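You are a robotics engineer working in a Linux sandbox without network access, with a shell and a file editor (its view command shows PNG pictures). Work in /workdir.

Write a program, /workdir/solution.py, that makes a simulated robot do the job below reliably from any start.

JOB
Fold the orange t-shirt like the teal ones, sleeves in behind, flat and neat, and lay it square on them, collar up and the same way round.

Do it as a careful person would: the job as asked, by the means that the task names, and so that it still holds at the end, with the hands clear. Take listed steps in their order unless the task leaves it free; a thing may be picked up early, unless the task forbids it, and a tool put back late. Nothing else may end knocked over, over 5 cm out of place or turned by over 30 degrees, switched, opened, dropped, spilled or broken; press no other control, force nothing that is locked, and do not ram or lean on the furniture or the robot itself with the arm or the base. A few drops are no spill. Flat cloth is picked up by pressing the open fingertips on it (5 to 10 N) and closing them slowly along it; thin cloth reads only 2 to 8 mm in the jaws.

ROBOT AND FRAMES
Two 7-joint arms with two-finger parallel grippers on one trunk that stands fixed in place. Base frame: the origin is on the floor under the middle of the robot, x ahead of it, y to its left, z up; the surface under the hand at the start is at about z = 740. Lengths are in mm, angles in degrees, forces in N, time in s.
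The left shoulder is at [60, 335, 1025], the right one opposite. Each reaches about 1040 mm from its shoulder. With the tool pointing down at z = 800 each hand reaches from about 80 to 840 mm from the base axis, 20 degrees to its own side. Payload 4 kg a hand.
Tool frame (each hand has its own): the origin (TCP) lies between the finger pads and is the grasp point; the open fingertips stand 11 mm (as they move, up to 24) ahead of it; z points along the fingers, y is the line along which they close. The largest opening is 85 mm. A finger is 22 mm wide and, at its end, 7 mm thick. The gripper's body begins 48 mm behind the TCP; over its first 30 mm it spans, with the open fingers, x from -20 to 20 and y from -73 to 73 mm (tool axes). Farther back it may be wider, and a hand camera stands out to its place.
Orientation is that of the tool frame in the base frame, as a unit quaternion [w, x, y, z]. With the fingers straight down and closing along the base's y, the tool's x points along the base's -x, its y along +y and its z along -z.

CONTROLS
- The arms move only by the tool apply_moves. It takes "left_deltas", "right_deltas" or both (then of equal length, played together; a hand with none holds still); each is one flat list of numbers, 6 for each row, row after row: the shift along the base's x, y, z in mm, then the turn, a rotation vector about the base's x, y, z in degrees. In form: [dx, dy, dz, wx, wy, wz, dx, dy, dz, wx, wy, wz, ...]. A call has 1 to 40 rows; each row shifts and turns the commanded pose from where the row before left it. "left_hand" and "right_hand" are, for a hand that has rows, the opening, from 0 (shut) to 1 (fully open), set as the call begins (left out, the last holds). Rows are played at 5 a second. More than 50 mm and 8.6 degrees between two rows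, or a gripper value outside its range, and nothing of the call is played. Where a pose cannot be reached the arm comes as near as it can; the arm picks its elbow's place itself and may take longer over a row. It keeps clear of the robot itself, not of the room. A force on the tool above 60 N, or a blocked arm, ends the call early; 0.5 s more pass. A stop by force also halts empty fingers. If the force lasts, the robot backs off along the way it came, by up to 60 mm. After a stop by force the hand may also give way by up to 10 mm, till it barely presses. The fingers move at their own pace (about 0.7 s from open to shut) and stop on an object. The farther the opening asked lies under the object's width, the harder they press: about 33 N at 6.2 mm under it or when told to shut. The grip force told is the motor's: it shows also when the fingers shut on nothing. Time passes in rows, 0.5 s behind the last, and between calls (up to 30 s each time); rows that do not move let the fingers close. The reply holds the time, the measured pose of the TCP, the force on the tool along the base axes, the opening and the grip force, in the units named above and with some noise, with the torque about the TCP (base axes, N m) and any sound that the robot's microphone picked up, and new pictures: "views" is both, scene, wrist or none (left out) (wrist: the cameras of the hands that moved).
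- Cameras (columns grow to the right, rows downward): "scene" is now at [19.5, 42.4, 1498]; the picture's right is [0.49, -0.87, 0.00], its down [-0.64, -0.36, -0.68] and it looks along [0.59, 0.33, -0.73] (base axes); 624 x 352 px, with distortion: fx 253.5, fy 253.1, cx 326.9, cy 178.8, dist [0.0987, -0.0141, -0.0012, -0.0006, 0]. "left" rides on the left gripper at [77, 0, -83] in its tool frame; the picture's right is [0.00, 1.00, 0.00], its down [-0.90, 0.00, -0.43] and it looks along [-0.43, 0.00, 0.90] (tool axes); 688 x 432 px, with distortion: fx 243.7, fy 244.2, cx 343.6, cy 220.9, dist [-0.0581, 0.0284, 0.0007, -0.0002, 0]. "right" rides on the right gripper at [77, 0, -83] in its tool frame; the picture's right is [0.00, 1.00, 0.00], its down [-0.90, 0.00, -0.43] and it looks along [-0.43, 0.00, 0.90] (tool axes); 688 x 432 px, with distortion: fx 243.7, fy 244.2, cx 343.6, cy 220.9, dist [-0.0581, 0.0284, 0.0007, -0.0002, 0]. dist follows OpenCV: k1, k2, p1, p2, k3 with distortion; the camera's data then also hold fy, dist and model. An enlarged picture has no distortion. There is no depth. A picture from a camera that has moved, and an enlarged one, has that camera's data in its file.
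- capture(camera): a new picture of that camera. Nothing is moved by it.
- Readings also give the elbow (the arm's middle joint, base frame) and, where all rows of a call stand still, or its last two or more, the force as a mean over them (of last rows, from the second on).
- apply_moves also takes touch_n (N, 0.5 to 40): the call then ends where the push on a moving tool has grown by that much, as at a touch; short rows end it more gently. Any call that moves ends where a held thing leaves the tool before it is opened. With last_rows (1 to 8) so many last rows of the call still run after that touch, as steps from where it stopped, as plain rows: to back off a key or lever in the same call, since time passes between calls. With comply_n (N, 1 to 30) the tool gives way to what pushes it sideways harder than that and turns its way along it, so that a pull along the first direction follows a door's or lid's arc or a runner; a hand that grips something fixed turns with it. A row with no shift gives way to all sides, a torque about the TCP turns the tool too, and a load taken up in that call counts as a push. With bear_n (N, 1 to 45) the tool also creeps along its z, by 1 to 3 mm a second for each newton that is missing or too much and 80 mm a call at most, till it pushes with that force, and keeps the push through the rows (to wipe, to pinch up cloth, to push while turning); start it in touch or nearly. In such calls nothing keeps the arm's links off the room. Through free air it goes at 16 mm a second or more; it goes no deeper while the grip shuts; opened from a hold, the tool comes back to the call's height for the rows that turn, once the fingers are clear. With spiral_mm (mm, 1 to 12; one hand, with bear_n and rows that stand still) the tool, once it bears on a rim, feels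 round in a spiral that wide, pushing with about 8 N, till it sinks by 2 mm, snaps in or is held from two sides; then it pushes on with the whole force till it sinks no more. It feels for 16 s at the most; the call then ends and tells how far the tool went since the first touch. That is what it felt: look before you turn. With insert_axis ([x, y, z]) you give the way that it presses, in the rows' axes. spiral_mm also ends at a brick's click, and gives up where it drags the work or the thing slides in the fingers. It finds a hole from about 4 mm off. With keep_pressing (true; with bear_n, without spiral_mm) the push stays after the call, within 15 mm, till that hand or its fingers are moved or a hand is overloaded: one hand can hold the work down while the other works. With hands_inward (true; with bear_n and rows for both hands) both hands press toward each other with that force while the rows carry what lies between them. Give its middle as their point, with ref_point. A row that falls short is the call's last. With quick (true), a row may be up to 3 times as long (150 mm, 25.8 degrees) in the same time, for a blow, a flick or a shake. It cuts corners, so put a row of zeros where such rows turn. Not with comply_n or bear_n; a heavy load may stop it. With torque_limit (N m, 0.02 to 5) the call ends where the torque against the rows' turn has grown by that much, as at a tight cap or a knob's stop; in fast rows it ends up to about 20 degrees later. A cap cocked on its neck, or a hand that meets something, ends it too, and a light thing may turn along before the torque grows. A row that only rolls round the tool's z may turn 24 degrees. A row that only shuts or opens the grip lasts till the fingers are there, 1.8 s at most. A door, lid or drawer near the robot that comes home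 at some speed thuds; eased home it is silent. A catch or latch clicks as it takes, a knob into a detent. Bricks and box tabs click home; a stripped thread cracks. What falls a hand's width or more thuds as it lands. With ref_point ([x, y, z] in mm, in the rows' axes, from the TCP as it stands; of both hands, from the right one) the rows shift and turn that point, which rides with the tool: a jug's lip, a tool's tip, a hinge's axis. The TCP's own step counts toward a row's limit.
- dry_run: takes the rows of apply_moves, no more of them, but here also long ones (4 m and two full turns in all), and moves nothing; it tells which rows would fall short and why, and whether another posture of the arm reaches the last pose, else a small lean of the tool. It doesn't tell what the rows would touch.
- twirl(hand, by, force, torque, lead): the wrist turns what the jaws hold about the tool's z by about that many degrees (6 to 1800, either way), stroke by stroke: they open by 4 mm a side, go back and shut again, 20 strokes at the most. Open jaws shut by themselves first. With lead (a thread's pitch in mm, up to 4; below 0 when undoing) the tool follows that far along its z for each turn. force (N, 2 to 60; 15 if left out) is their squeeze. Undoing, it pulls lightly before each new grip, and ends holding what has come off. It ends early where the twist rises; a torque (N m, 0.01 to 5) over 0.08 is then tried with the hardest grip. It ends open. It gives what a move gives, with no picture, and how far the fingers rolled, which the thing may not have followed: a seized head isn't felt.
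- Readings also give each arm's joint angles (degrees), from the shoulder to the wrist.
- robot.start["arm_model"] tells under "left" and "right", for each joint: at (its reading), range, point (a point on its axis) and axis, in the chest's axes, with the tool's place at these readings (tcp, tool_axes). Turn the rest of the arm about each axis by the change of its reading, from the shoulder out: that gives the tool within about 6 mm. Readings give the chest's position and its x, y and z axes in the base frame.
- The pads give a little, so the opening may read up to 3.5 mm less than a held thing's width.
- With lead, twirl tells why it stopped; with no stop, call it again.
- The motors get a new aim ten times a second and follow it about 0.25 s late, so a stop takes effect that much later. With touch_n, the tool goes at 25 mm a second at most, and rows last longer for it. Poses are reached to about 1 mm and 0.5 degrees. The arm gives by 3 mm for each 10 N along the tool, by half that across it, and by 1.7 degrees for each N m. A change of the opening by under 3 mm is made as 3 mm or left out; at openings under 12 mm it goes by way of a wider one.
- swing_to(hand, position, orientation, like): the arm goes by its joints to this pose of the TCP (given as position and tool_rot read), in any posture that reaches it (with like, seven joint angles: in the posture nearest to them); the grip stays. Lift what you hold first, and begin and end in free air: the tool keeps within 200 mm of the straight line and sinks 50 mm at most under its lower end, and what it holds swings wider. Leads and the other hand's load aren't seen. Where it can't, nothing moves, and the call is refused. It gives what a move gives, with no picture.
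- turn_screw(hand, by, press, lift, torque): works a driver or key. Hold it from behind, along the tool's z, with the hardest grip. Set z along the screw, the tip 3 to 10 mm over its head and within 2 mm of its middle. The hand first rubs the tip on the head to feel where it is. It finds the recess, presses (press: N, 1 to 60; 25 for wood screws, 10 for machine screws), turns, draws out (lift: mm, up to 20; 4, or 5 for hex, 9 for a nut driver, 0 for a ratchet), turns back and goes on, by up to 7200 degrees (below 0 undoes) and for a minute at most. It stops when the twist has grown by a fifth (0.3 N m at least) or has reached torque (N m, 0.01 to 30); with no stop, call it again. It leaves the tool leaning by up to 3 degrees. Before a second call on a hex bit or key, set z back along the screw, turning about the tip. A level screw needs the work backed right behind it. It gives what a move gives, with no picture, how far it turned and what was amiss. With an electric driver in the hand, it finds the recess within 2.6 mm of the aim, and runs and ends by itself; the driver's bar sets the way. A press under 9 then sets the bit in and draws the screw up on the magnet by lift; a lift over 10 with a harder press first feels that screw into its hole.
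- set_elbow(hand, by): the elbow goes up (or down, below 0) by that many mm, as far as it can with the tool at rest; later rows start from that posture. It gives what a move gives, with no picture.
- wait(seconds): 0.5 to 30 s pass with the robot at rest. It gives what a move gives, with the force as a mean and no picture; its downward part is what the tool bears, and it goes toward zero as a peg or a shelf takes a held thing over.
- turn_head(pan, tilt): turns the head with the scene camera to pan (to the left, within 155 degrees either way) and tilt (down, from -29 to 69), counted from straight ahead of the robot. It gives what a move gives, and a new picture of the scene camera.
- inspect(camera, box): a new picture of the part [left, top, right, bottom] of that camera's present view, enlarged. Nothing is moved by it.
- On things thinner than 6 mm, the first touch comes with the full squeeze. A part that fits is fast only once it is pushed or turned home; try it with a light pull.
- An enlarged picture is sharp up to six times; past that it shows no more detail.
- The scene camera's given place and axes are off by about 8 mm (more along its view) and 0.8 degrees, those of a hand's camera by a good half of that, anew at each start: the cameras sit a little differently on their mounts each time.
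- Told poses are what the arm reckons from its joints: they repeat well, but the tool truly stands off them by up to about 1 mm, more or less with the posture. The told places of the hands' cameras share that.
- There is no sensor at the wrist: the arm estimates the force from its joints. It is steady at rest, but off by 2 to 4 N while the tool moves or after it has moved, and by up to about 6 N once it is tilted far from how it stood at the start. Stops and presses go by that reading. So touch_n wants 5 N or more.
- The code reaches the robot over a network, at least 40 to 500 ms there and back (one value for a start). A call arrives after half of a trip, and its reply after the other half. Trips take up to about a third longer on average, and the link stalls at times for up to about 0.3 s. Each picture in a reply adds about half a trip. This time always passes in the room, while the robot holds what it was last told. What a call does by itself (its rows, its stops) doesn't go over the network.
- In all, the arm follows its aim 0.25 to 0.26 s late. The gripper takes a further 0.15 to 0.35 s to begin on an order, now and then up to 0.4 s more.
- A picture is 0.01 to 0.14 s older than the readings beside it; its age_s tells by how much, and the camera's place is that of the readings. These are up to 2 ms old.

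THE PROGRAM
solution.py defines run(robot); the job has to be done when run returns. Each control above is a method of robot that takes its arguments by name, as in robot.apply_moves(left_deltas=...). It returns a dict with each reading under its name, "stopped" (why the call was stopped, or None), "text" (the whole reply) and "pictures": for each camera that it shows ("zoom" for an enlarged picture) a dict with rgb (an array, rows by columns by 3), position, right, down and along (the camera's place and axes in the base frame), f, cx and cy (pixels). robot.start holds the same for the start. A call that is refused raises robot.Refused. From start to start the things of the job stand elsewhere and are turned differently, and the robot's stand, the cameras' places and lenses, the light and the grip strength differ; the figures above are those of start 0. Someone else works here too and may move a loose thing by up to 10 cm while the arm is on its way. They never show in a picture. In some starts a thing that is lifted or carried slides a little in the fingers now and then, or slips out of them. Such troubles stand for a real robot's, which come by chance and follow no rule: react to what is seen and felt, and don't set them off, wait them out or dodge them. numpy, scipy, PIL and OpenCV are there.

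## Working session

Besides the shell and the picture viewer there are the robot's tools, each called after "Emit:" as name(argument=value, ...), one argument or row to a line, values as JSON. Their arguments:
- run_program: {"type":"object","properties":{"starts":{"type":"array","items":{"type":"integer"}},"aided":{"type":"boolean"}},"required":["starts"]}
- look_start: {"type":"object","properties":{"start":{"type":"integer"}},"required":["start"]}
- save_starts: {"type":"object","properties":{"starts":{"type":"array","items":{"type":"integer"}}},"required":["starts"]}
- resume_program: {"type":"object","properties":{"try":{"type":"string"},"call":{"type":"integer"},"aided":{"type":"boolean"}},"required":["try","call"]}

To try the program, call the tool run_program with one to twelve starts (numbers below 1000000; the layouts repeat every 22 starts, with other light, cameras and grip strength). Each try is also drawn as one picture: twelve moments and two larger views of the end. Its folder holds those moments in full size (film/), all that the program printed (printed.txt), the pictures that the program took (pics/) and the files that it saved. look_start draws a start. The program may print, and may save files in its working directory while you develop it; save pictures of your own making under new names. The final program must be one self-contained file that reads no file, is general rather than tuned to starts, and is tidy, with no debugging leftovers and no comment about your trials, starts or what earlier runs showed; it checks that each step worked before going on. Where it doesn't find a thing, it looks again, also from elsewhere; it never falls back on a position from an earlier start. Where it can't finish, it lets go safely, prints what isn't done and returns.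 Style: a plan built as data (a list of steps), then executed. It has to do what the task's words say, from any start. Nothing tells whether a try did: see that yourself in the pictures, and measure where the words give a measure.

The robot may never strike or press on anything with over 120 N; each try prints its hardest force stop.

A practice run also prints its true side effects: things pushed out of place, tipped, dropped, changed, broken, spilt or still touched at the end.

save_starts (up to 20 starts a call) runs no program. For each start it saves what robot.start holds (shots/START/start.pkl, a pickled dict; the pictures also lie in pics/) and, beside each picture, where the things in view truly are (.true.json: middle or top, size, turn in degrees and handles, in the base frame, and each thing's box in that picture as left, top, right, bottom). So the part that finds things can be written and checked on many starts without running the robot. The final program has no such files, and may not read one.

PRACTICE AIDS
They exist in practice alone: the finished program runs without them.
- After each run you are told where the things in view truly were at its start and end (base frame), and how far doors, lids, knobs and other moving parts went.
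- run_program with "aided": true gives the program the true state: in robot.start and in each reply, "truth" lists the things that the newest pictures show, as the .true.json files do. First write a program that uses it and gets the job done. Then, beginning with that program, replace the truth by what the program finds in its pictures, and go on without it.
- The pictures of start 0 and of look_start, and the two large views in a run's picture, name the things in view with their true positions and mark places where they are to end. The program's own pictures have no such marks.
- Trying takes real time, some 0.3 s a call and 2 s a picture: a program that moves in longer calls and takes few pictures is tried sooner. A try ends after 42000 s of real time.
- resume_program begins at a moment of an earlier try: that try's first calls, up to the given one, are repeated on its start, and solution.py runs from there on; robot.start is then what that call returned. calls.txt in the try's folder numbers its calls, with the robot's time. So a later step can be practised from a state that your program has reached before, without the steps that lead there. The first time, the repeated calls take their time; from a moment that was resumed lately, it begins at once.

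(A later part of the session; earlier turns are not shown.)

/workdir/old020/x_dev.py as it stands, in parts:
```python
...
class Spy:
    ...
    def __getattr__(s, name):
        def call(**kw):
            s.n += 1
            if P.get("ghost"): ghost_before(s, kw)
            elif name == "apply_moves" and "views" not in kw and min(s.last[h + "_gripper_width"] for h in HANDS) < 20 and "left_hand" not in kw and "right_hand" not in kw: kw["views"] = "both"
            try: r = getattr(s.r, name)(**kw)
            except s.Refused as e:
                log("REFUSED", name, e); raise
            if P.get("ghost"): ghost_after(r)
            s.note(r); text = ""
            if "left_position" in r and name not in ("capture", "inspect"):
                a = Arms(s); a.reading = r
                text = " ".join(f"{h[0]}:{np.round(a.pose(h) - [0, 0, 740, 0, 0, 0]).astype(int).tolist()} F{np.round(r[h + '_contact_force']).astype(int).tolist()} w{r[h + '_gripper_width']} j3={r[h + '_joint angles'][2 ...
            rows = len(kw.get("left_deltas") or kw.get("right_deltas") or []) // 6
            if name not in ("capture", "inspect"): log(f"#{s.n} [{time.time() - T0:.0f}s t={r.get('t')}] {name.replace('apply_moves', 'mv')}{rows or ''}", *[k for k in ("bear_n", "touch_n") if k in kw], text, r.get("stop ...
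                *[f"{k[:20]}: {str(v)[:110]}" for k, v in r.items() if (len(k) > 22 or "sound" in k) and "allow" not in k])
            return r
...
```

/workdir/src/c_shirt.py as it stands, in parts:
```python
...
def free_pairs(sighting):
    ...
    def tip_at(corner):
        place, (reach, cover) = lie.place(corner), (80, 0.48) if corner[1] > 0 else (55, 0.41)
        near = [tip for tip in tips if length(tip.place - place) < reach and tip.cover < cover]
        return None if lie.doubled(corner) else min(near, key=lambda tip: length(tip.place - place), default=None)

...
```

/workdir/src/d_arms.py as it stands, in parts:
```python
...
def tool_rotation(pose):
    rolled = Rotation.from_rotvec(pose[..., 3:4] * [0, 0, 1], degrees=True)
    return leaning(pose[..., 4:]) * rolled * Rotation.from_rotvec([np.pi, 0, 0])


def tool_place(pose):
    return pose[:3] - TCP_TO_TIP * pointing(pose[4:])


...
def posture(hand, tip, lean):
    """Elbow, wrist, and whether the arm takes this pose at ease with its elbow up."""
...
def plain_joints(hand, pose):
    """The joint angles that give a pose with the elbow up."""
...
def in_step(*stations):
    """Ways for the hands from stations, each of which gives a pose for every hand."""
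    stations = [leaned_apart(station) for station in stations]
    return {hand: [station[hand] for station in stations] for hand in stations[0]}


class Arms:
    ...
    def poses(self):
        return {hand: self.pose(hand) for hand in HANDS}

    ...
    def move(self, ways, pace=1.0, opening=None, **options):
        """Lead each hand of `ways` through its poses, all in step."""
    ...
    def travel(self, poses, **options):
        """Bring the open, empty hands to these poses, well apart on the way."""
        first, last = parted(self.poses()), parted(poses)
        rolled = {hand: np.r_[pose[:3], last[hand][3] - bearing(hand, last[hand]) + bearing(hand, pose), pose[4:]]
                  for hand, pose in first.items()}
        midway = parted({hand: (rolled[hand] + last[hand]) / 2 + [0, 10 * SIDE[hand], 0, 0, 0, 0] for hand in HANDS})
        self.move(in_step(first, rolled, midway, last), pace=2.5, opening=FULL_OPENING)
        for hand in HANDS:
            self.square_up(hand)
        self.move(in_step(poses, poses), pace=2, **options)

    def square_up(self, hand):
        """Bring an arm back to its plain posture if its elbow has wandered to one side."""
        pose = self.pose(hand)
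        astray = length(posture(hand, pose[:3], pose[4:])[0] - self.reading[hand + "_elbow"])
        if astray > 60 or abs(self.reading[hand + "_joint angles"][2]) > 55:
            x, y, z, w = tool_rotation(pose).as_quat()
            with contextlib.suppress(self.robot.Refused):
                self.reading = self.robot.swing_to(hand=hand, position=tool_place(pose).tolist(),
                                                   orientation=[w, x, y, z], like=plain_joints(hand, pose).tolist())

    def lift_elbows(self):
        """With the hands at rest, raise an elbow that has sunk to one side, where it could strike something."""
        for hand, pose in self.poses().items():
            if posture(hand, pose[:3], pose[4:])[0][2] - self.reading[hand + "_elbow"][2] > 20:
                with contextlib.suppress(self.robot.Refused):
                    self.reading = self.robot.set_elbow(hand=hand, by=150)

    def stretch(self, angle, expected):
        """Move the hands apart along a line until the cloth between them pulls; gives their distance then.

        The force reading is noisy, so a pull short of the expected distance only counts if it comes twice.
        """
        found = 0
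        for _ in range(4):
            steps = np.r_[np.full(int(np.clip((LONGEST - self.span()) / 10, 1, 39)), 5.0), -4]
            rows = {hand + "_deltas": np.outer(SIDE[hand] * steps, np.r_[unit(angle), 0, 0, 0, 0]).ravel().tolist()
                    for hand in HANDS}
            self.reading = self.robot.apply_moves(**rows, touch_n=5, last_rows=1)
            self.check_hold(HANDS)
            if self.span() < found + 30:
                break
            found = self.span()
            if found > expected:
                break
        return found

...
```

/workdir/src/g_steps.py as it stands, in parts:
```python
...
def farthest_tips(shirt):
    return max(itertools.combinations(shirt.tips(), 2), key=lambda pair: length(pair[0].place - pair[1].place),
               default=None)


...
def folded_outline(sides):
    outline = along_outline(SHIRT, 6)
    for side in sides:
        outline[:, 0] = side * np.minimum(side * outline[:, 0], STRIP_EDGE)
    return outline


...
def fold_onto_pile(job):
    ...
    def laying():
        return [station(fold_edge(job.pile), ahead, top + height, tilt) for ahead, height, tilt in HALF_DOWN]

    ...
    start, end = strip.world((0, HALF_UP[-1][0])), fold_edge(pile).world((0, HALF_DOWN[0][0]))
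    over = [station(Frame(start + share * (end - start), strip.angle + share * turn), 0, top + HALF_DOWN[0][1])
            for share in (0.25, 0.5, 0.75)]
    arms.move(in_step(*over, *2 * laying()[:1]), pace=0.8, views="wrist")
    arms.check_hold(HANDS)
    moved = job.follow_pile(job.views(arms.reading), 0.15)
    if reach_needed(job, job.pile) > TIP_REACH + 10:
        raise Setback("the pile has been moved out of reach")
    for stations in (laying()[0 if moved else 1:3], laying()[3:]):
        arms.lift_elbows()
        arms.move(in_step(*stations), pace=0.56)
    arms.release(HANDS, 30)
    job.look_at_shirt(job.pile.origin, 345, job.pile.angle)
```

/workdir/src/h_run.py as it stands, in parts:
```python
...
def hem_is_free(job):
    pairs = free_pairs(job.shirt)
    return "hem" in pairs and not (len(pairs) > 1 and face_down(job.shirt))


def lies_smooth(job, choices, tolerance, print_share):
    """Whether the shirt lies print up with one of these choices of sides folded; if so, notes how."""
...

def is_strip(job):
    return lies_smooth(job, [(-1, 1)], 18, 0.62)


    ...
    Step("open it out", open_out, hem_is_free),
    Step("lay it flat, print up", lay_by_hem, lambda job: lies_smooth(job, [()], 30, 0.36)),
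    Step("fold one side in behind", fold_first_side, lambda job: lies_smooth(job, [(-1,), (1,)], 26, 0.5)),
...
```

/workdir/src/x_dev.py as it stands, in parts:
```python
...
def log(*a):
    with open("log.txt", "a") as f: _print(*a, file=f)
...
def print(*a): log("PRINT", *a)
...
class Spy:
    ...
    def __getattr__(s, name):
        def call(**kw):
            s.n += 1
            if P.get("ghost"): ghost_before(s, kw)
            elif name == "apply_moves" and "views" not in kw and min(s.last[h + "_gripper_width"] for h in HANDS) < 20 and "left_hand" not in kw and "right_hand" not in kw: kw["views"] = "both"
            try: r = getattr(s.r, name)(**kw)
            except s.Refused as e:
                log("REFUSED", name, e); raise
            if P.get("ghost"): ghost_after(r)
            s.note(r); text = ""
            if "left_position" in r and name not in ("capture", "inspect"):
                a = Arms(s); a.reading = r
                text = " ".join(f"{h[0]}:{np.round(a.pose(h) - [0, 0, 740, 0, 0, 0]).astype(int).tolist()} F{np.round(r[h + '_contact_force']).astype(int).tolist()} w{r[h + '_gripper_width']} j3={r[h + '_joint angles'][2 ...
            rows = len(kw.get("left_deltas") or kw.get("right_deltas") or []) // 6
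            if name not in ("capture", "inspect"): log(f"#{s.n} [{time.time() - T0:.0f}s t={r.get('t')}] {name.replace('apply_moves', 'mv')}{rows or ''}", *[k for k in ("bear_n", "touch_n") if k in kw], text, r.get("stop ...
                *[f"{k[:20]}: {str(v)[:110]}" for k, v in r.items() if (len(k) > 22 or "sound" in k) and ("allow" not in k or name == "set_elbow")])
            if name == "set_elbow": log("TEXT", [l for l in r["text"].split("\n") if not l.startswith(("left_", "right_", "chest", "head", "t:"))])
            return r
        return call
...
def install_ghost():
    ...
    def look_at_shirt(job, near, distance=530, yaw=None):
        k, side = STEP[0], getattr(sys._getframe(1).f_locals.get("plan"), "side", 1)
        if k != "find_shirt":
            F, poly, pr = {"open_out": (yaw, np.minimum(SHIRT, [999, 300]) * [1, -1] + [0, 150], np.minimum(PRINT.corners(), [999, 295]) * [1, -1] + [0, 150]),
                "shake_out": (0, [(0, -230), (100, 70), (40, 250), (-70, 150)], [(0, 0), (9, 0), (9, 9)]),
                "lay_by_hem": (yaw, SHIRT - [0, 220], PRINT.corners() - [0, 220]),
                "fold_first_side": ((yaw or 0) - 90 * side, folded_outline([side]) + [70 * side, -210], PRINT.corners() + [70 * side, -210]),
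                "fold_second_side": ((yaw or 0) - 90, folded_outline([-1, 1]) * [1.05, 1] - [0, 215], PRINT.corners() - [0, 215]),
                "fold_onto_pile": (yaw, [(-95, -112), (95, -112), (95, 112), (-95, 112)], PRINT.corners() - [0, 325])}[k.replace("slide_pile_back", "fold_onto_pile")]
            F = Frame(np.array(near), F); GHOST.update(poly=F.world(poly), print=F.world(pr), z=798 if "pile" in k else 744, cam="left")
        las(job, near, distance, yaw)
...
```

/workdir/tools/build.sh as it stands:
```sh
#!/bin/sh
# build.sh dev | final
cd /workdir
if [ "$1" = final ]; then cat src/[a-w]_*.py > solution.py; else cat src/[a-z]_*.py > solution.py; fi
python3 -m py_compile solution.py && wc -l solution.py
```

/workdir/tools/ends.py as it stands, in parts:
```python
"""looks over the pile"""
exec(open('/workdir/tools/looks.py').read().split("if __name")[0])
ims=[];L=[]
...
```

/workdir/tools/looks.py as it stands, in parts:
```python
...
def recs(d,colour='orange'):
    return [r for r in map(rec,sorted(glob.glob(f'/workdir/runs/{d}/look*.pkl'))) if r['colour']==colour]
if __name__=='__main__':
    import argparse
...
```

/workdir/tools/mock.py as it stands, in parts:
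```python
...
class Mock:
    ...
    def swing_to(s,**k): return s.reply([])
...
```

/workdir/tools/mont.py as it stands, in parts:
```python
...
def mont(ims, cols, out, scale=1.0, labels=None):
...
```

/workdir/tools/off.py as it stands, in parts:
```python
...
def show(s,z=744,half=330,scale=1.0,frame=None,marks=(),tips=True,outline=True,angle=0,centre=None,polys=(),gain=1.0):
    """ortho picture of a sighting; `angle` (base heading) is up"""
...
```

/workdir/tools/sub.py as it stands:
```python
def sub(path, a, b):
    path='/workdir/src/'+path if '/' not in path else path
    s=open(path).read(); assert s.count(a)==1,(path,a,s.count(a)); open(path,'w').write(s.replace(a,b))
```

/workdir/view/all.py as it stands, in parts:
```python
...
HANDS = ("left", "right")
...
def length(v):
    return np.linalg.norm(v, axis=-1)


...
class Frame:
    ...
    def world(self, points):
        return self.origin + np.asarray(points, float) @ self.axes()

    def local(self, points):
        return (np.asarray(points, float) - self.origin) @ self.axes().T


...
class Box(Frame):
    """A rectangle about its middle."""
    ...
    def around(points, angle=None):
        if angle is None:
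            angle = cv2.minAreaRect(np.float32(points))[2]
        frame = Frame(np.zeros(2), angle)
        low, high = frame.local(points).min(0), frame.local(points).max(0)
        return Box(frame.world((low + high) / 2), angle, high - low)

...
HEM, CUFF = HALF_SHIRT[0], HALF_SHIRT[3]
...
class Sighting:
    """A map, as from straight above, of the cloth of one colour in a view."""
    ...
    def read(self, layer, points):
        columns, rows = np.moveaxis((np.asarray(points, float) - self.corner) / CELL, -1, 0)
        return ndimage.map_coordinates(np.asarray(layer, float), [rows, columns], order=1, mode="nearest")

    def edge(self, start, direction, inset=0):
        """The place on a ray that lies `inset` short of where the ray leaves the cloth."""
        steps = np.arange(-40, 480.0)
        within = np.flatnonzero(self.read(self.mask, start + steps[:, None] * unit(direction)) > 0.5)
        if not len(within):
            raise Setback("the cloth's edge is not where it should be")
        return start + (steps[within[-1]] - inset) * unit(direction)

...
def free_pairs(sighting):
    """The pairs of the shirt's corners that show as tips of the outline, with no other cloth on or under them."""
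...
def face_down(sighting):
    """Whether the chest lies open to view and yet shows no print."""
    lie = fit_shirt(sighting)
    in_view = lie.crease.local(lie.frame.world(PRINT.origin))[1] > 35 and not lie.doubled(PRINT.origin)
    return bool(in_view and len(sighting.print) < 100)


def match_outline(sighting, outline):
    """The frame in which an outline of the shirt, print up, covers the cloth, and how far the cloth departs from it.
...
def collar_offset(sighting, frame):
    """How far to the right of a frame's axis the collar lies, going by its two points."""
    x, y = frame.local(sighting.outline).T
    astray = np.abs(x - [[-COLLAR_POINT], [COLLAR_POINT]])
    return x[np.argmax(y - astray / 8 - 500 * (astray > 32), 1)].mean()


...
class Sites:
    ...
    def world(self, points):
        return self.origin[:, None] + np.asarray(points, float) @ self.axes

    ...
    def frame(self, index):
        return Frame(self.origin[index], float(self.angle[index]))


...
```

```bash
cd /workdir; grep "^J\|TRIAL" runs/026_start88/log.txt | cut -c1-130; for s in 0 22; do echo == $s; grep "^J\|TRIAL" runs/026_start$s/log.txt | python3 -c "
import sys,re
for l in sys.stdin:
    if l.startswith('TRIAL'): print(); print(l.strip(),end=': '); continue
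    m=re.match(r'J (.*) ([\d.]+) \[(.*?)\]',l); print(m.group(1),'t',m.group(2),'j3',m.group(3).split(',')[2],end=' | ')
"; echo; done
```

```text
TRIAL 0
J far 46.8 [-4.3, 65.1, -68.5, 25.8, 27.0, 77.9, 93.6] [437.1, -367.9, 1207.0] [ 783.9  -46.6 1037.4  114.3   11.6   40. ]
J by 150 49.7 [2.6, 57.7, -16.6, 26.9, -23.3, 77.7, 106.1] [415.0, -319.9, 1250.9] [ 783.9  -46.5 1037.5  114.2   11.7   39.9]
J by 150 50.6 [2.6, 57.7, -16.7, 26.9, -23.2, 77.6, 106.0] [415.0, -319.9, 1250.9] [ 784.1  -46.6 1037.8  114.    11.9   39.9]
J by 20 51.5 [2.6, 57.7, -16.7, 26.9, -23.2, 77.6, 106.0] [415.0, -319.9, 1250.9] [ 784.1  -46.6 1037.7  114.    11.9   39.9]
J by 40 52.4 [2.6, 57.7, -16.7, 26.9, -23.2, 77.6, 106.0] [415.0, -319.9, 1250.9] [ 784.1  -46.6 1037.7  114.    11.9   39.9]
J by 150 53.2 [2.6, 57.7, -16.7, 26.9, -23.2, 77.6, 106.0] [415.0, -319.9, 1250.9] [ 784.1  -46.6 1037.7  114.    11.9   39.9]
TRIAL 1
J far 77.4 [-4.2, 65.1, -68.4, 25.6, 27.2, 78.2, 93.6] [438.0, -367.0, 1207.0] [ 783.1  -47.1 1036.9  114.4   11.5   39.9]
J swing 79.6 [-2.1, 61.3, -45.7, 25.9, 4.6, 76.9, 99.4] [426.0, -351.0, 1230.8] [ 782.6  -47.3 1036.7  114.6   11.5   39.8]
J swing 81.4 [1.0, 59.0, -25.7, 25.8, -14.7, 78.0, 104.2] [418.9, -330.1, 1244.0] [ 782.4  -47.2 1036.7  114.6   11.2   39.8]
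J swing 83.2 [5.6, 57.3, -1.8, 26.4, -36.8, 80.5, 109.3] [412.9, -301.0, 1251.8] [ 782.3  -47.5 1036.4  114.7   11.1   39.7]
TRIAL 2
J 0.33 103.8 [31.1, 43.8, -23.5, 60.7, 31.3, 37.5, -11.2] [311.1, -186.1, 1330.0] [ 673.   201.1 1023.8   49.1   33.4   26.5]
J by 150 105.2 [34.3, 42.8, -16.3, 60.8, 23.1, 36.2, -6.7] [298.1, -173.9, 1335.0] [ 672.7  201.9 1023.2   49.1   33.3   26.6]
J 0.66 107.7 [1.0, 51.5, -49.1, 56.0, 14.2, 46.5, 50.7] [386.0, -331.7, 1290.9] [ 727.5   79.1 1029.6   80.9   19.7   39. ]
J by 150 110.2 [14.2, 44.4, -12.9, 56.8, -25.7, 48.2, 72.0] [345.8, -263.1, 1326.2] [ 727.4   79.9 1029.8   80.9   19.8   39.1]
J far 112.1 [2.0, 57.8, -18.5, 27.2, -22.1, 77.4, 106.0] [415.1, -324.1, 1251.0] [ 783.7  -47.3 1038.4  114.1   11.8   40.2]
J by 150 113.1 [2.0, 57.8, -18.5, 27.1, -22.0, 77.4, 105.9] [414.9, -323.0, 1250.8] [ 783.7  -47.2 1038.4  114.1   11.9   40.2]
TRIAL 3
J far 138.1 [-4.5, 64.9, -67.7, 26.1, 26.0, 77.6, 93.7] [436.9, -369.1, 1208.9] [ 783.7  -46.5 1038.7  114.1   11.8   40.2]
J by -8 139.2 [-4.5, 65.5, -71.3, 25.8, 29.9, 78.1, 92.6] [438.0, -370.1, 1205.1] [ 784.1  -46.7 1039.5  113.9   11.8   40.1]
J by 150 141.9 [1.4, 58.2, -22.2, 26.6, -18.4, 77.3, 104.7] [415.8, -326.9, 1249.1] [ 784.1  -46.6 1039.4  113.9   11.8   40.1]
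J by 150 143.2 [3.8, 57.2, -10.1, 27.1, -29.6, 78.4, 107.4] [413.0, -311.9, 1253.9] [ 784.1  -46.6 1039.4  113.9   11.8   40.1]
TRIAL 4
J far 168.8 [-3.9, 64.9, -67.6, 25.0, 26.6, 78.4, 93.7] [437.1, -365.0, 1208.0] [ 784.3  -46.9 1038.   114.2   11.6   39.6]
J by 10 170.1 [-3.8, 64.1, -63.4, 25.5, 22.5, 77.7, 94.5] [435.2, -364.1, 1213.9] [ 784.4  -47.  1038.4  114.1   11.9   39.6]
J by 10 171.2 [-3.1, 62.7, -55.3, 25.6, 14.3, 77.1, 96.5] [431.0, -358.0, 1222.2] [ 784.4  -46.8 1038.1  114.1   11.9   39.6]
J by 10 172.5 [-3.1, 62.7, -55.4, 25.6, 14.4, 77.1, 96.4] [431.0, -358.0, 1222.2] [ 784.4  -47.  1038.1  114.1   11.9   39.6]
J by 150 174.5 [1.4, 58.5, -23.5, 26.1, -16.5, 77.6, 104.2] [416.9, -326.9, 1246.9] [ 784.1  -46.9 1038.8  114.1   11.8   39.7]
== 0

TRIAL 0: far t 48.2 j3  -68.2 | by 150 t 51.2 j3  -15.8 | by 150 t 52.2 j3  -15.9 | by 20 t 53.1 j3  -15.9 | by 40 t 54.1 j3  -15.9 | by 150 t 55.0 j3  -15.9 | 
TRIAL 1: far t 80.6 j3  -68.7 | swing t 82.9 j3  -45.4 | swing t 85.0 j3  -23.9 | swing t 86.8 j3  -2.2 | 
TRIAL 2: 0.33 t 109.3 j3  -23.3 | by 150 t 110.8 j3  -16.8 | 0.66 t 112.8 j3  -50.0 | by 150 t 115.4 j3  -12.0 | far t 118.1 j3  -18.6 | by 150 t 119.2 j3  -18.6 | 
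TRIAL 3: far t 145.0 j3  -68.3 | by -8 t 146.2 j3  -72.0 | by 150 t 148.9 j3  -24.2 | by 150 t 150.3 j3  -10.5 | 
TRIAL 4: far t 176.3 j3  -68.3 | by 10 t 177.6 j3  -64.9 | by 10 t 178.8 j3  -58.0 | by 10 t 180.0 j3  -50.1 | by 150 t 182.4 j3  -7.7 | 
== 22

TRIAL 0: far t 51.0 j3  -68.5 | by 150 t 54.3 j3  -18.1 | by 150 t 55.3 j3  -18.1 | by 20 t 56.3 j3  -18.1 | by 40 t 57.4 j3  -18.1 | by 150 t 58.4 j3  -18.1 | 
TRIAL 1: far t 83.8 j3  -68.4 | swing t 86.4 j3  -46.9 | swing t 88.3 j3  -24.0 | swing t 90.3 j3  -1.5 | 
TRIAL 2: 0.33 t 111.9 j3  -24.4 | by 150 t 113.7 j3  -16.2 | 0.66 t 116.4 j3  -49.1 | by 150 t 119.3 j3  -12.5 | far t 122.3 j3  -19.7 | by 150 t 123.7 j3  -19.8 | 
TRIAL 3: far t 150.2 j3  -68.3 | by -8 t 151.7 j3  -71.4 | by 150 t 154.5 j3  -25.3 | by 150 t 156.0 j3  -9.6 | 
TRIAL 4: far t 180.2 j3  -68.5 | by 10 t 181.9 j3  -64.1 | by 10 t 183.2 j3  -56.3 | by 10 t 184.4 j3  -49.1 | by 150 t 186.8 j3  -8.9 | 
```

```bash
cd /workdir
for d in runs/021_start* runs/020_start*; do echo "$d"; awk '/== fold_onto_pile/{f=1} f' $d/log.txt | grep -B1 -A2 -m1 "drift teal" | grep "^#" | grep -v "set_elbow\| mv1 " | sed 's/F\[[^]]*\]//g; s/\[[0-9]*s t=[0-9.]*\]//' | cut -c1-150; done
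```

```text
runs/021_start101
#97  mv13 l:[516,-210,293,-91,4,-16]  w6.0 j3=22 e29 r:[515,-282,297,-91,0,32]  w6.4 j3=-20 e-43 
#98  mv16 l:[283,-207,60,-90,16,-12]  w6.0 j3=30 e88 r:[281,-279,63,-91,0,40]  w6.4 j3=-20 e-72 
runs/021_start103
#96  mv17 l:[661,-161,293,-83,16,-20]  w6.4 j3=-3 e-9 r:[671,-233,295,-83,-4,31]  w6.4 j3=21 e31 
#97  mv16 l:[430,-188,59,-83,21,-6]  w6.8 j3=14 e39 r:[438,-261,61,-83,8,36]  w6.4 j3=16 e48 
runs/021_start104
#112  mv20 l:[609,-548,296,-78,36,-64]  w4.7 j3=-35 e-39 r:[623,-620,286,-77,4,4]  w5.9 j3=-8 e-15 
#113  mv16 l:[380,-599,63,-77,28,-48]  w5.3 j3=-10 e-20 r:[395,-672,56,-78,19,9]  w5.9 j3=-22 e-73 
runs/021_start108
#101  mv17 l:[461,124,292,-92,-1,-24]  w6.4 j3=-36 e-62 r:[460,54,290,-91,1,20]  w6.4 j3=10 e16 
#102  mv16 l:[696,117,58,-92,-12,-24]  w6.4 j3=-26 e-41 r:[694,46,59,-92,-4,24]  w6.4 j3=7 e8 
runs/021_start88
#101  mv21 l:[755,20,294,103,20,-12]  w7.3 j3=14 e17 r:[784,-47,298,114,12,40]  w6.3 j3=-58 e-72 
#103  mv17 l:[570,-63,109,104,15,-1]  w7.3 j3=20 e49 r:[603,-127,115,115,-2,39]  w5.9 j3=-61 e-184 stopped in row 15 (right hand): the arm was blocked
runs/021_start89
#97  mv18 l:[517,-496,301,-78,24,-48]  w4.8 j3=-24 e-40 r:[524,-567,294,-83,-1,12]  w6.5 j3=37 e70 
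#98  mv16 l:[284,-523,64,-79,8,-38]  w4.8 j3=-20 e-52 r:[291,-594,61,-84,19,14]  w6.0 j3=30 e81 
runs/021_start91
runs/021_start93
#98  mv17 l:[678,-344,296,-64,32,-36]  w5.5 j3=-28 e-46 r:[710,-407,292,-63,8,24]  w6.0 j3=18 e22 
#99  mv16 l:[468,-449,61,-63,36,-20]  w5.5 j3=-6 e-15 r:[500,-513,59,-64,6,34]  w6.0 j3=16 e48 
runs/021_start94
#100  mv22 l:[690,-382,296,-95,28,-48]  w6.8 j3=-15 e-26 r:[681,-452,293,-96,8,28]  w6.4 j3=21 e28 
#101  mv16 l:[456,-358,59,-95,18,-24]  w6.8 j3=2 e1 r:[449,-430,60,-95,20,24]  w6.4 j3=16 e44 
runs/021_start95
#100  mv19 l:[719,-441,295,-87,36,-56]  w6.8 j3=-23 e-24 r:[721,-510,291,-87,16,20]  w5.1 j3=24 e31 
#101  mv17 l:[484,-454,58,-87,20,-28]  w6.8 j3=-4 e-12 r:[488,-524,56,-87,19,21]  w5.1 j3=22 e65 
runs/021_start96
#98  mv18 l:[680,-286,293,-61,24,-36]  w4.8 j3=-36 e-62 r:[714,-349,289,-61,8,12]  w6.4 j3=10 e14 
#99  mv16 l:[475,-402,59,-61,31,-21]  w4.8 j3=-8 e-25 r:[512,-464,56,-61,11,20]  w6.4 j3=0 e-4 
runs/021_start99
#104  mv14 l:[419,-42,291,-87,1,-34]  w4.3 j3=-40 e-71 r:[451,-107,287,-66,-5,11]  w5.2 j3=12 e18 
#105  mv16 l:[632,53,59,-87,-17,-36]  w4.3 j3=-31 e-77 r:[665,-12,56,-66,-8,12]  w5.2 j3=10 e14 
runs/020_start22
#98  mv21 l:[751,24,295,104,20,-8]  w6.4 j3=-15 e-25 r:[785,-46,299,115,12,44]  w5.2 j3=-68 e-84 
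#99  mv17 l:[577,-57,121,104,14,-2]  w6.4 j3=-12 e-36 r:[613,-124,126,116,-3,38]  w5.2 j3=-67 e-190 stopped in row 15 (right hand): the arm was blocke
#100  mv9 l:[621,-39,172,105,8,-5]  w6.4 j3=-16 e-39 r:[654,-106,175,115,-8,36]  w5.2 j3=-65 e-138  the right upper arm : 
runs/020_start23
#98  mv21 l:[512,-494,296,-81,16,-52]  w5.5 j3=-39 e-60 r:[521,-559,289,-81,-2,16]  w6.8 j3=25 e47 
#99  mv16 l:[280,-529,61,-82,8,-38]  w5.5 j3=-24 e-59 r:[290,-594,57,-82,18,18]  w6.8 j3=22 e61 
runs/020_start24
#99  mv13 l:[512,-303,294,-68,16,-20]  w6.0 j3=-1 e-6 r:[541,-375,296,-68,-12,32]  w6.4 j3=-6 e-15 
#100  mv16 l:[295,-389,60,-69,8,-14]  w6.0 j3=-0 e-6 r:[324,-461,63,-69,6,41]  w6.4 j3=-6 e-25 
runs/020_start26
#101  mv17 l:[592,-249,294,70,16,-24]  w6.4 j3=-11 e-22 r:[582,-317,291,-99,2,12]  w6.9 j3=16 e29 
#102  mv16 l:[363,-210,59,70,17,-17]  w6.0 j3=4 e9 r:[352,-279,56,-99,4,4]  w7.1 j3=9 e15 
runs/020_start31
#111  mv25 l:[736,-447,299,-116,40,-60]  w5.6 j3=-25 e-28 r:[703,-514,294,-116,16,24]  w6.4 j3=15 e19 
#112  mv17 l:[526,-344,58,-116,11,-23]  w5.6 j3=-13 e-31 r:[493,-412,61,-116,20,24]  w6.4 j3=8 e19 
runs/020_start35
#97  mv17 l:[514,-206,291,-91,8,-12]  w3.9 j3=13 e16 r:[513,-284,295,-90,0,32]  w6.0 j3=-12 e-25 
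#98  mv16 l:[280,-201,57,-91,16,-4]  w3.9 j3=23 e65 r:[279,-281,62,-91,0,40]  w6.0 j3=-12 e-45 
runs/020_start41
#95  mv17 l:[682,-259,291,-79,23,-32]  w6.0 j3=-0 e-4 r:[701,-322,292,-73,4,32]  w6.0 j3=24 e34 
#96  mv16 l:[460,-326,58,-79,22,-12]  w6.0 j3=16 e36 r:[477,-389,59,-73,10,37]  w6.0 j3=24 e76 
runs/020_start43
#96  mv17 l:[631,-357,297,-77,28,-36]  w5.9 j3=-11 e-22 r:[647,-431,296,-77,0,28]  w5.9 j3=10 e12 
#97  mv16 l:[402,-408,63,-78,24,-12]  w5.9 j3=4 e1 r:[420,-483,63,-78,12,36]  w5.9 j3=9 e27 
runs/020_start55
runs/020_start64
#105  mv17 l:[460,127,293,-92,-1,-20]  w6.8 j3=-9 e-15 r:[457,52,292,-92,1,21]  w6.8 j3=2 e1 
#106  mv16 l:[693,118,59,-92,-12,-24]  w7.2 j3=-7 e-15 r:[691,45,57,-92,-4,20]  w6.8 j3=3 e1 
runs/020_start69
#113  mv19 l:[703,-478,300,-66,40,-61]  w5.9 j3=-43 e-41 r:[735,-550,291,-65,16,4]  w6.5 j3=4 e2 
#114  mv17 l:[490,-575,64,-66,36,-48]  w6.5 j3=-9 e-15 r:[523,-646,56,-66,17,12]  w6.5 j3=-5 e-20 
runs/020_start77
```

```bash
cd /workdir; python3 - <<'E'
exec(open('/workdir/tools/sub.py').read())
s=open('src/d_arms.py').read()
a=s[s.index('    def square_up'):s.index('    def stretch')]
sub('d_arms.py',a,'''    def square_up(self, steps=1):
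        """Bring each arm whose elbow has wandered to one side, where it could strike something, back upright.

        The more steps this takes, the stiller the hand stays meanwhile.
        """
        for hand, pose in self.poses().items():
            joints = self.reading[hand + "_joint angles"]
            astray = length(posture(hand, pose[:3], pose[4:])[0] - self.reading[hand + "_elbow"])
            if astray > 60 or abs(joints[2]) > 55:
                x, y, z, w = tool_rotation(pose).as_quat()
                with contextlib.suppress(self.robot.Refused):
                    for like in np.linspace(joints, plain_joints(hand, pose), steps + 1)[1:]:
                        self.reading = self.robot.swing_to(hand=hand, position=tool_place(pose).tolist(),
                                                           orientation=[w, x, y, z], like=like.tolist())

''')
sub('d_arms.py','''        for hand in HANDS:
            self.square_up(hand)
''','''        self.square_up()
''')
sub('g_steps.py','''    for stations in (laying()[0 if moved else 1:3], laying()[3:]):
        arms.lift_elbows()
        arms.move(in_step(*stations), pace=0.56)
''','''    arms.square_up(steps=3)
    arms.move(in_step(*laying()[0 if moved else 1:]), pace=0.56)
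''')
sub('x_dev.py','''and ("allow" not in k or name == "set_elbow")])
            if name == "set_elbow": log("TEXT", [l for l in r["text"].split("\\n") if not l.startswith(("left_", "right_", "chest", "head", "t:"))])''','''and "allow" not in k])''')
E
echo 'P.update(cap=600)' > src/y_exp.py; sh tools/build.sh
cat > tools/flats.py <<'E'
exec(open('/workdir/tools/looks.py').read().split("if __name__")[0])
for d in sorted(glob.glob('/workdir/runs/01[79]_*')+glob.glob('/workdir/runs/02[015]_*')):
    R=recs(d.split('/')[-1]); steps=[r['step'] for r in R]
    for k,r in enumerate(R):
        if r['step']!='lay_by_hem': continue
        s=Sighting(r['zview'],'orange',r['near'])
        if len(s.print)<300: print(d[-12:],k,'noprint'); continue
        f,dep=match_outline(s,folded_outline(()))
        w=[length(s.edge(f.world((0,y)),f.angle+90)-s.edge(f.world((0,y)),f.angle-90)) for y in (40,80,120,160,200)]
        print(d[-12:],k,'dep %d'%dep,np.round(w).astype(int),'mean %d'%np.mean(w[2:]),f.local(s.print.mean(0)).round(),'col %d'%collar_offset(s,f),int(s.area/1000),' '.join(x.replace('fold_','')[:5] for x in steps[k+1:k+4]))
E
python3 tools/flats.py
```

```text
1692 solution.py
s/017_start0 2 dep 17 [304 316 316 318 318] mean 317 [ -2. 296.] col -9 134 first secon onto_
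s/017_start1 2 dep 16 [298 310 313 314 313] mean 313 [  3. 294.] col -11 135 first secon onto_
/017_start11 2 dep 13 [296 305 311 315 315] mean 313 [  6. 294.] col -7 135 first open_ lay_b
/017_start11 5 dep 28 [299 309 311 315 319] mean 315 [  6. 293.] col 0 138 first secon
/017_start13 2 dep 15 [312 311 313 315 315] mean 314 [  5. 292.] col -9 136 first secon onto_
/017_start16 2 dep 16 [302 311 314 313 311] mean 312 [  3. 297.] col -9 134 first secon onto_
s/017_start2 2 dep 17 [303 311 313 315 315] mean 314 [  6. 291.] col -12 134 first secon onto_
/017_start20 3 noprint
s/017_start3 4 dep 7 [306 314 318 318 320] mean 318 [ -0. 295.] col 2 136 first secon onto_
s/017_start4 2 dep 7 [313 318 317 319 318] mean 318 [  5. 295.] col 2 139 first secon onto_
s/017_start5 2 dep 16 [305 315 318 318 319] mean 318 [ -1. 295.] col -11 137 first secon onto_
s/017_start6 2 dep 12 [303 312 314 316 316] mean 315 [  4. 294.] col -8 135 first secon onto_
s/017_start9 2 dep 16 [292 307 310 313 315] mean 312 [ -1. 297.] col -12 134 first secon onto_
/019_start29 3 dep 12 [299 311 315 317 317] mean 316 [  3. 294.] col -9 135 first secon onto_
/019_start30 2 dep 19 [293 311 315 318 317] mean 316 [  0. 294.] col -9 136 first secon onto_
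/019_start32 2 dep 14 [296 304 308 311 313] mean 310 [  1. 296.] col -15 135 first secon onto_
/019_start33 3 dep 12 [310 315 317 317 317] mean 317 [ -2. 297.] col -2 136 first secon open_
/019_start33 7 dep 43 [283 291 300 308 308] mean 305 [ -5. 274.] col -23 118 
/019_start34 2 dep 12 [309 317 318 318 318] mean 318 [  5. 293.] col -7 137 first secon onto_
/019_start36 2 dep 18 [298 309 312 313 312] mean 312 [  3. 293.] col -12 133 first secon onto_
/019_start37 2 dep 13 [308 315 314 316 317] mean 315 [  2. 293.] col -6 134 first secon onto_
/019_start39 2 dep 11 [300 314 318 320 320] mean 319 [  3. 298.] col -8 138 first secon onto_
/019_start40 2 dep 20 [290 304 309 310 313] mean 310 [  3. 295.] col -11 132 first secon onto_
/019_start40 8 noprint
/019_start42 2 dep 13 [295 312 314 316 318] mean 316 [ 10. 294.] col -6 135 first secon onto_
/019_start47 2 dep 16 [301 315 318 319 320] mean 318 [  3. 298.] col -6 136 first secon onto_
/019_start60 2 dep 15 [301 313 315 317 320] mean 317 [ -3. 298.] col -10 135 first secon onto_
/020_start22 2 dep 18 [303 318 320 319 319] mean 319 [  5. 298.] col -4 139 first secon find_
/020_start23 2 dep 15 [297 314 318 318 318] mean 318 [  3. 298.] col -12 136 first secon onto_
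/020_start24 2 dep 19 [294 309 314 316 318] mean 316 [  6. 297.] col -7 134 first secon onto_
/020_start26 2 dep 8 [308 313 318 321 320] mean 319 [  4. 297.] col -1 140 first secon onto_
/020_start31 2 dep 16 [305 318 319 319 319] mean 319 [  1. 299.] col -10 135 first secon onto_
/020_start35 2 dep 14 [301 312 312 317 318] mean 315 [  6. 294.] col -3 140 first secon onto_
/020_start41 2 dep 11 [301 313 315 314 315] mean 314 [  3. 295.] col -12 137 first secon onto_
/020_start43 2 dep 14 [315 317 317 318 318] mean 317 [  9. 294.] col -7 135 first secon onto_
/020_start55 2 dep 18 [297 307 313 315 317] mean 315 [  3. 296.] col -6 137 first secon find_
/020_start64 2 dep 29 [265 288 297 301 304] mean 300 [  2. 308.] col -5 131 first secon onto_
/020_start69 2 dep 11 [308 314 316 316 318] mean 316 [  7. 294.] col -4 138 first secon onto_
/020_start77 2 dep 14 [297 303 308 309 309] mean 308 [ -2. 293.] col -10 133 first secon find_
021_start101 2 dep 14 [311 317 316 317 318] mean 317 [  0. 296.] col -10 137 first secon onto_
021_start103 2 dep 16 [302 310 314 315 318] mean 315 [  5. 292.] col 5 137 first secon onto_
021_start104 2 dep 9 [300 313 318 318 319] mean 318 [ -1. 295.] col -2 135 first secon onto_
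021_start108 2 dep 15 [298 303 306 309 313] mean 309 [ -1. 298.] col -6 134 first secon onto_
/021_start88 2 dep 17 [301 313 314 314 312] mean 313 [  5. 295.] col -5 133 first secon find_
/021_start89 2 dep 15 [307 311 315 314 314] mean 314 [  1. 293.] col -13 134 first secon onto_
/021_start91 2 dep 23 [282 286 287 290 292] mean 289 [ 23. 311.] col -4 122 first secon open_
/021_start91 6 dep 44 [246 247 249 248 244] mean 247 [ 20. 300.] col 1 99 open_ lay_b open_
/021_start91 8 noprint
/021_start93 2 dep 21 [293 311 313 313 315] mean 313 [  4. 293.] col -8 132 first secon onto_
/021_start94 2 dep 15 [303 311 315 317 320] mean 317 [  4. 295.] col -4 139 first secon onto_
/021_start95 2 dep 18 [299 311 314 315 317] mean 315 [  6. 295.] col -6 136 first secon onto_
/021_start96 2 dep 16 [297 316 319 317 317] mean 317 [  9. 295.] col -8 139 first secon onto_
/021_start99 2 dep 29 [288 303 309 311 313] mean 311 [  8. 296.] col -4 133 first secon onto_
/025_start88 2 dep 17 [302 314 318 319 317] mean 318 [  3. 297.] col -5 134 first secon onto_
```

```bash
cd /workdir; cat tools/rows.py tools/ends.py | cut -c1-260; python3 tools/looks.py 020_start64 021_start91 025_start88 -c 8 -s 0.75
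```

```text
"""one row of looks per run"""
exec(open('/workdir/tools/looks.py').read().split("if __name__")[0])
import argparse
a=argparse.ArgumentParser(); a.add_argument('run'); a.add_argument('starts',nargs='*'); a.add_argument('-s',type=float,default=0.8); a.add_argument('-c',type=int,default=8)
a=a.parse_args(); ims=[];L=[]
for d in [f'{a.run}_start{k}' for k in a.starts] or sorted((os.path.basename(p) for p in glob.glob(f'/workdir/runs/{a.run}_*')),key=lambda d:int(d.split('start')[1])):
    for r in recs(d)[1:]:
        s=Sighting(r['zview'],'orange',r['near']); t=r['truth']
        ims.append(show(s,half=290,scale=a.s,marks=t['own_corners'] if t else (),outline=False,tips=False,gain=1.15,centre=Box.around(s.outline).origin)); L.append(d.split('start')[1]+' '+r['path'][-6:-4]+' '+r['step'][:12])
    while len(ims)%a.c: ims.append(np.zeros((2,2,3),np.uint8)); L.append('')
mont(ims,a.c,'/workdir/view/a.png',1,L)
"""looks over the pile"""
exec(open('/workdir/tools/looks.py').read().split("if __name")[0])
ims=[];L=[]
for d in sorted((os.path.basename(p) for a in sys.argv[1:] for p in glob.glob(f'/workdir/runs/{a}*')),key=lambda d:int(d.split('start')[1])):
  for r in recs(d):
    T=Box(np.array(r['pile'][0]),r['pile'][1],np.array([189,229.]))
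    if T.outside(r['near'])>0 or r['step'] in ('find_shirt','stereoA0','stereoA1','stereoB0','stereoB1'): continue
    s=Sighting(r['zview'],'orange',r['near'],798); o=T.local(s.outline); b=Box.around(s.outline); t=r['truth']
    w=[int(np.ptp(o[np.abs(o[:,1]-y)<4,0])) for y in (o[:,1].min()+25,0,70)]
    print(d[9:],r['path'][-6:-4],o.min(0).round(),o.max(0).round(),'size',np.sort(b.size).round(),w,'turn %.0f fill %.2f'%(wrap(b.angle-T.angle,90),s.area/b.size.prod()),'print',len(s.print),T.local(s.print.mean(0)).round() if len(s.print) else '',t and (t['to
    ims.append(show(s,798,150,2.2,angle=T.angle,centre=T.origin,polys=[T.corners()],tips=False,outline=False,gain=1.25)); L.append(d.split('start')[1]+' '+r['path'][-6:-4])
mont(ims,min(5,len(ims)),'/workdir/view/b.png',1,L)
```

View /workdir/view/a.png

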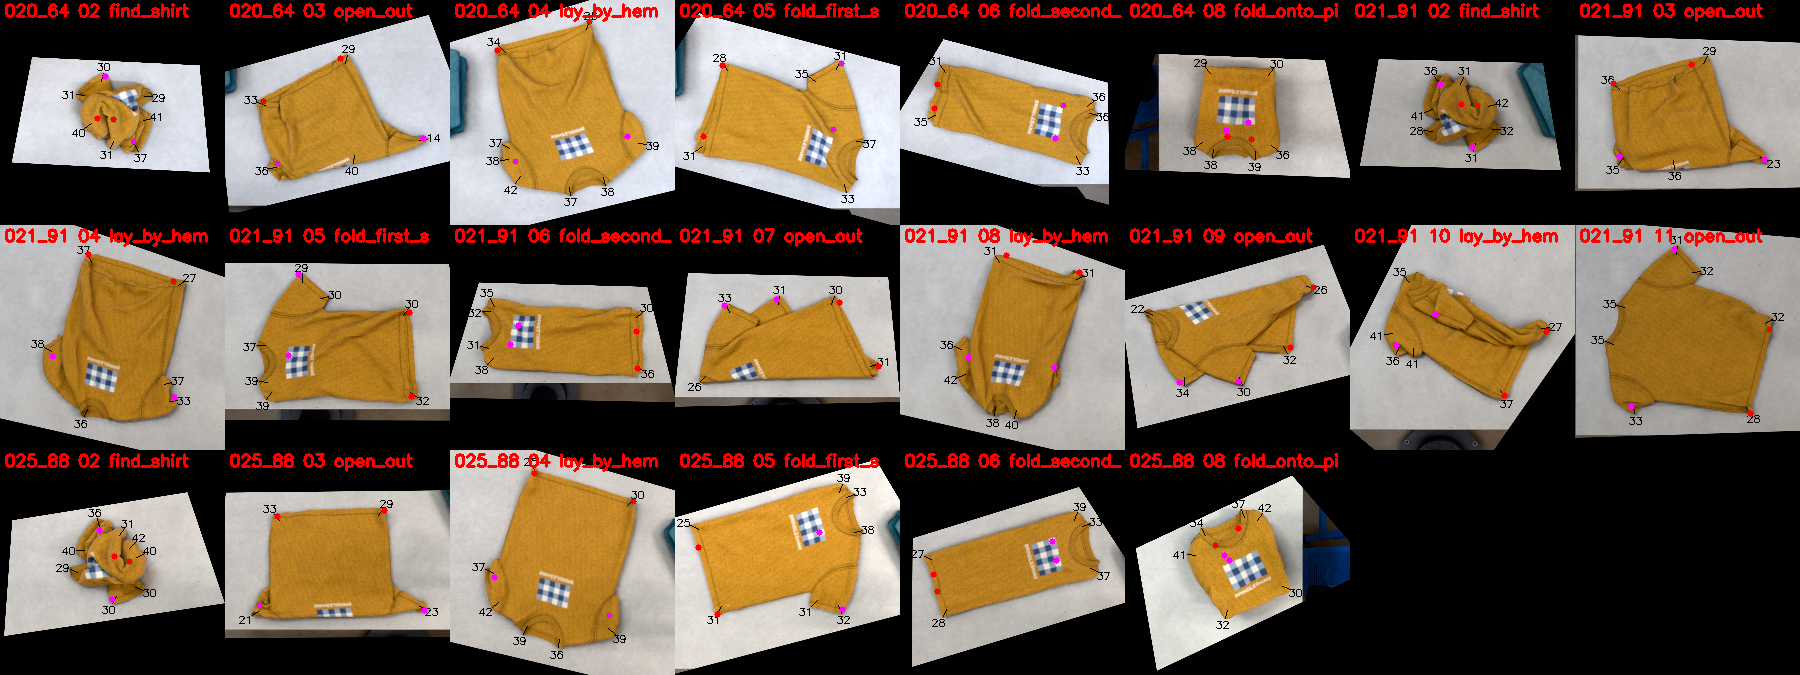

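```bash
cd /workdir; python3 - <<'E'
exec(open('/workdir/tools/sub.py').read())
sub('h_run.py','''    pairs = free_pairs(job.shirt)
    return "hem" in pairs and not (len(pairs) > 1 and face_down(job.shirt))
''','''    """Whether the hem lies open at its full width, and the shirt need not be turned over first."""
    pairs = free_pairs(job.shirt)
    if "hem" not in pairs or (len(pairs) > 1 and face_down(job.shirt)):
        return False
    left, right = (tip.place for tip in pairs["hem"])
    return length(left - right) > 0.89 * 2 * HEM[0]
''')
sub('h_run.py','''def is_strip(job):''','''def lies_flat(job):
    """Whether the shirt lies open and at its full width, which it doesn't reach while it is twisted."""
    if not lies_smooth(job, [()], 30, 0.36):
        return False
    left, right = (job.shirt.edge(job.frame.world((0, 160)), job.frame.angle + turn) for turn in (90, -90))
    return length(left - right) > 0.96 * 2 * HEM[0]


def is_strip(job):''')
sub('h_run.py','''lay_by_hem, lambda job: lies_smooth(job, [()], 30, 0.36)),''','''lay_by_hem, lies_flat),''')
E
sh tools/build.sh
cat > tools/rule.py <<'E'
exec(open('/workdir/tools/looks.py').read().split("if __name__")[0])
for d in sorted(p for a in sys.argv[1:] for p in glob.glob(f'/workdir/runs/{a}*')):
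    out=[]
    for k,r in enumerate(recs(d.split('/')[-1])):
        if r['step'] not in ('lay_by_hem','open_out'): continue
        job=types.SimpleNamespace(shirt=Sighting(r['zview'],'orange',r['near']))
        if lies_flat(job): out.append(f"{r['step'][:4]}:FLAT"); continue
        p=free_pairs(job.shirt)
        out.append(f"{r['step'][:4]}:{'HEM' if hem_is_free(job) else 'no'}({''.join(n[0] for n in p)} {'hem' in p and int(length(p['hem'][0].place-p['hem'][1].place))})")
    print(d[-12:],*out,flush=True)
E
(python3 tools/rule.py 017 019 > view/r1.txt & python3 tools/rule.py 020 021 025 > view/r2.txt; wait); cat view/r1.txt view/r2.txt
```

```text
1704 solution.py
s/017_start0 open:HEM(hclr 293) lay_:FLAT
s/017_start1 open:HEM(hclr 299) lay_:FLAT
/017_start11 open:HEM(hclr 295) lay_:FLAT open:no(l False) lay_:FLAT
/017_start13 open:HEM(hclr 299) lay_:FLAT
/017_start16 open:HEM(hclr 295) lay_:FLAT
s/017_start2 open:HEM(hclr 299) lay_:FLAT
/017_start20 open:HEM(hclr 282) lay_:no(cl False) open:no(cl False) open:no(cr False) open:HEM(hclr 309)
s/017_start3 open:no(cl False) open:HEM(hclr 310) lay_:FLAT
s/017_start4 open:HEM(hclr 306) lay_:FLAT
s/017_start5 open:HEM(hclr 308) lay_:FLAT
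s/017_start6 open:HEM(hclr 294) lay_:FLAT
s/017_start9 open:HEM(hclr 299) lay_:FLAT
/019_start29 open:HEM(hclr 293) open:HEM(hclr 301) lay_:FLAT
/019_start30 open:HEM(hl 297) lay_:FLAT
/019_start32 open:HEM(hclr 301) lay_:FLAT
/019_start33 open:no(cl False) open:HEM(hclr 317) lay_:FLAT open:no(hclr 165) lay_:no(hr 274)
/019_start34 open:HEM(hclr 302) lay_:FLAT
/019_start36 open:HEM(hl 297) lay_:FLAT
/019_start37 open:HEM(hclr 294) lay_:FLAT
/019_start39 open:HEM(hclr 304) lay_:FLAT
/019_start40 open:HEM(hclr 283) lay_:FLAT open:HEM(hclr 285) lay_:no(hl 292)
/019_start42 open:HEM(hclr 299) lay_:FLAT
/019_start47 open:HEM(hclr 292) lay_:FLAT
/019_start60 open:HEM(hclr 294) lay_:FLAT
/020_start22 open:HEM(hclr 299) lay_:FLAT
/020_start23 open:HEM(hclr 298) lay_:FLAT
/020_start24 open:HEM(hclr 299) lay_:FLAT
/020_start26 open:HEM(hclr 311) lay_:FLAT
/020_start31 open:HEM(hl 293) lay_:FLAT
/020_start35 open:HEM(hclr 310) lay_:FLAT
/020_start41 open:HEM(hclr 308) lay_:FLAT
/020_start43 open:HEM(hclr 308) lay_:FLAT
/020_start55 open:HEM(hclr 296) lay_:FLAT open:no(cl False)
/020_start64 open:no(hl 270) lay_:FLAT
/020_start69 open:HEM(hclr 305) lay_:FLAT
/020_start77 open:HEM(hl 293) lay_:FLAT
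021_start101 open:HEM(hl 313) lay_:FLAT
021_start103 open:HEM(hclr 284) lay_:FLAT
021_start104 open:HEM(hclr 311) lay_:FLAT
021_start108 open:HEM(hclr 297) lay_:FLAT
/021_start88 open:HEM(hclr 305) lay_:FLAT open:no( False) open:no(c False) open:HEM(hclr 316)
/021_start89 open:HEM(hclr 304) lay_:FLAT
/021_start91 open:no(hl 261) lay_:no(hl 267) open:no(hclr 215) lay_:no(hr 242) open:no(hclr 188) lay_:no(l False) open:no(hclr 257)
/021_start93 open:HEM(hclr 293) lay_:FLAT
/021_start94 open:HEM(hclr 307) lay_:FLAT
/021_start95 open:HEM(hclr 299) lay_:FLAT
/021_start96 open:HEM(hclr 293) lay_:FLAT
/021_start99 open:HEM(hclr 296) lay_:FLAT
/025_start88 open:HEM(hclr 290) lay_:FLAT
```

```bash
cd /workdir; python3 - <<'E'
exec(open('/workdir/tools/sub.py').read())
sub('c_shirt.py','(80, 0.48) if corner[1] > 0','(115, 0.48) if corner[1] > 0')
E
sh tools/build.sh
cat > tools/nexts.py <<'E'
exec(open('/workdir/tools/looks.py').read().split("if __name__")[0])
ims=[];L=[]
for d in sys.argv[1:]:
    for k,r in enumerate(recs(d)):
        if r['step'] not in ('lay_by_hem','open_out','shake_out'): continue
        s=Sighting(r['zview'],'orange',r['near']); job=types.SimpleNamespace(shirt=s)
        if lies_flat(job) or hem_is_free(job): continue
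        p={n:v for n,v in free_pairs(s).items() if n!='hem'}; name=next(iter(p),None); pair=p.get(name) or farthest_tips(s)
        ims.append(show(s,half=300,scale=0.8,marks=r['truth']['own_corners'],outline=False,gain=1.15,centre=Box.around(s.outline).origin,polys=[np.array([t.place for t in pair])])); L.append(d.replace('start','')+' '+r['path'][-6:-4]+' '+str(name))
mont(ims,7,'/workdir/view/a.png',1,L)
E
python3 tools/nexts.py 017_start11 017_start20 017_start3 019_start33 019_start40 020_start55 020_start64 021_start88 021_start91
```

```text
1704 solution.py
```

View /workdir/view/a.png

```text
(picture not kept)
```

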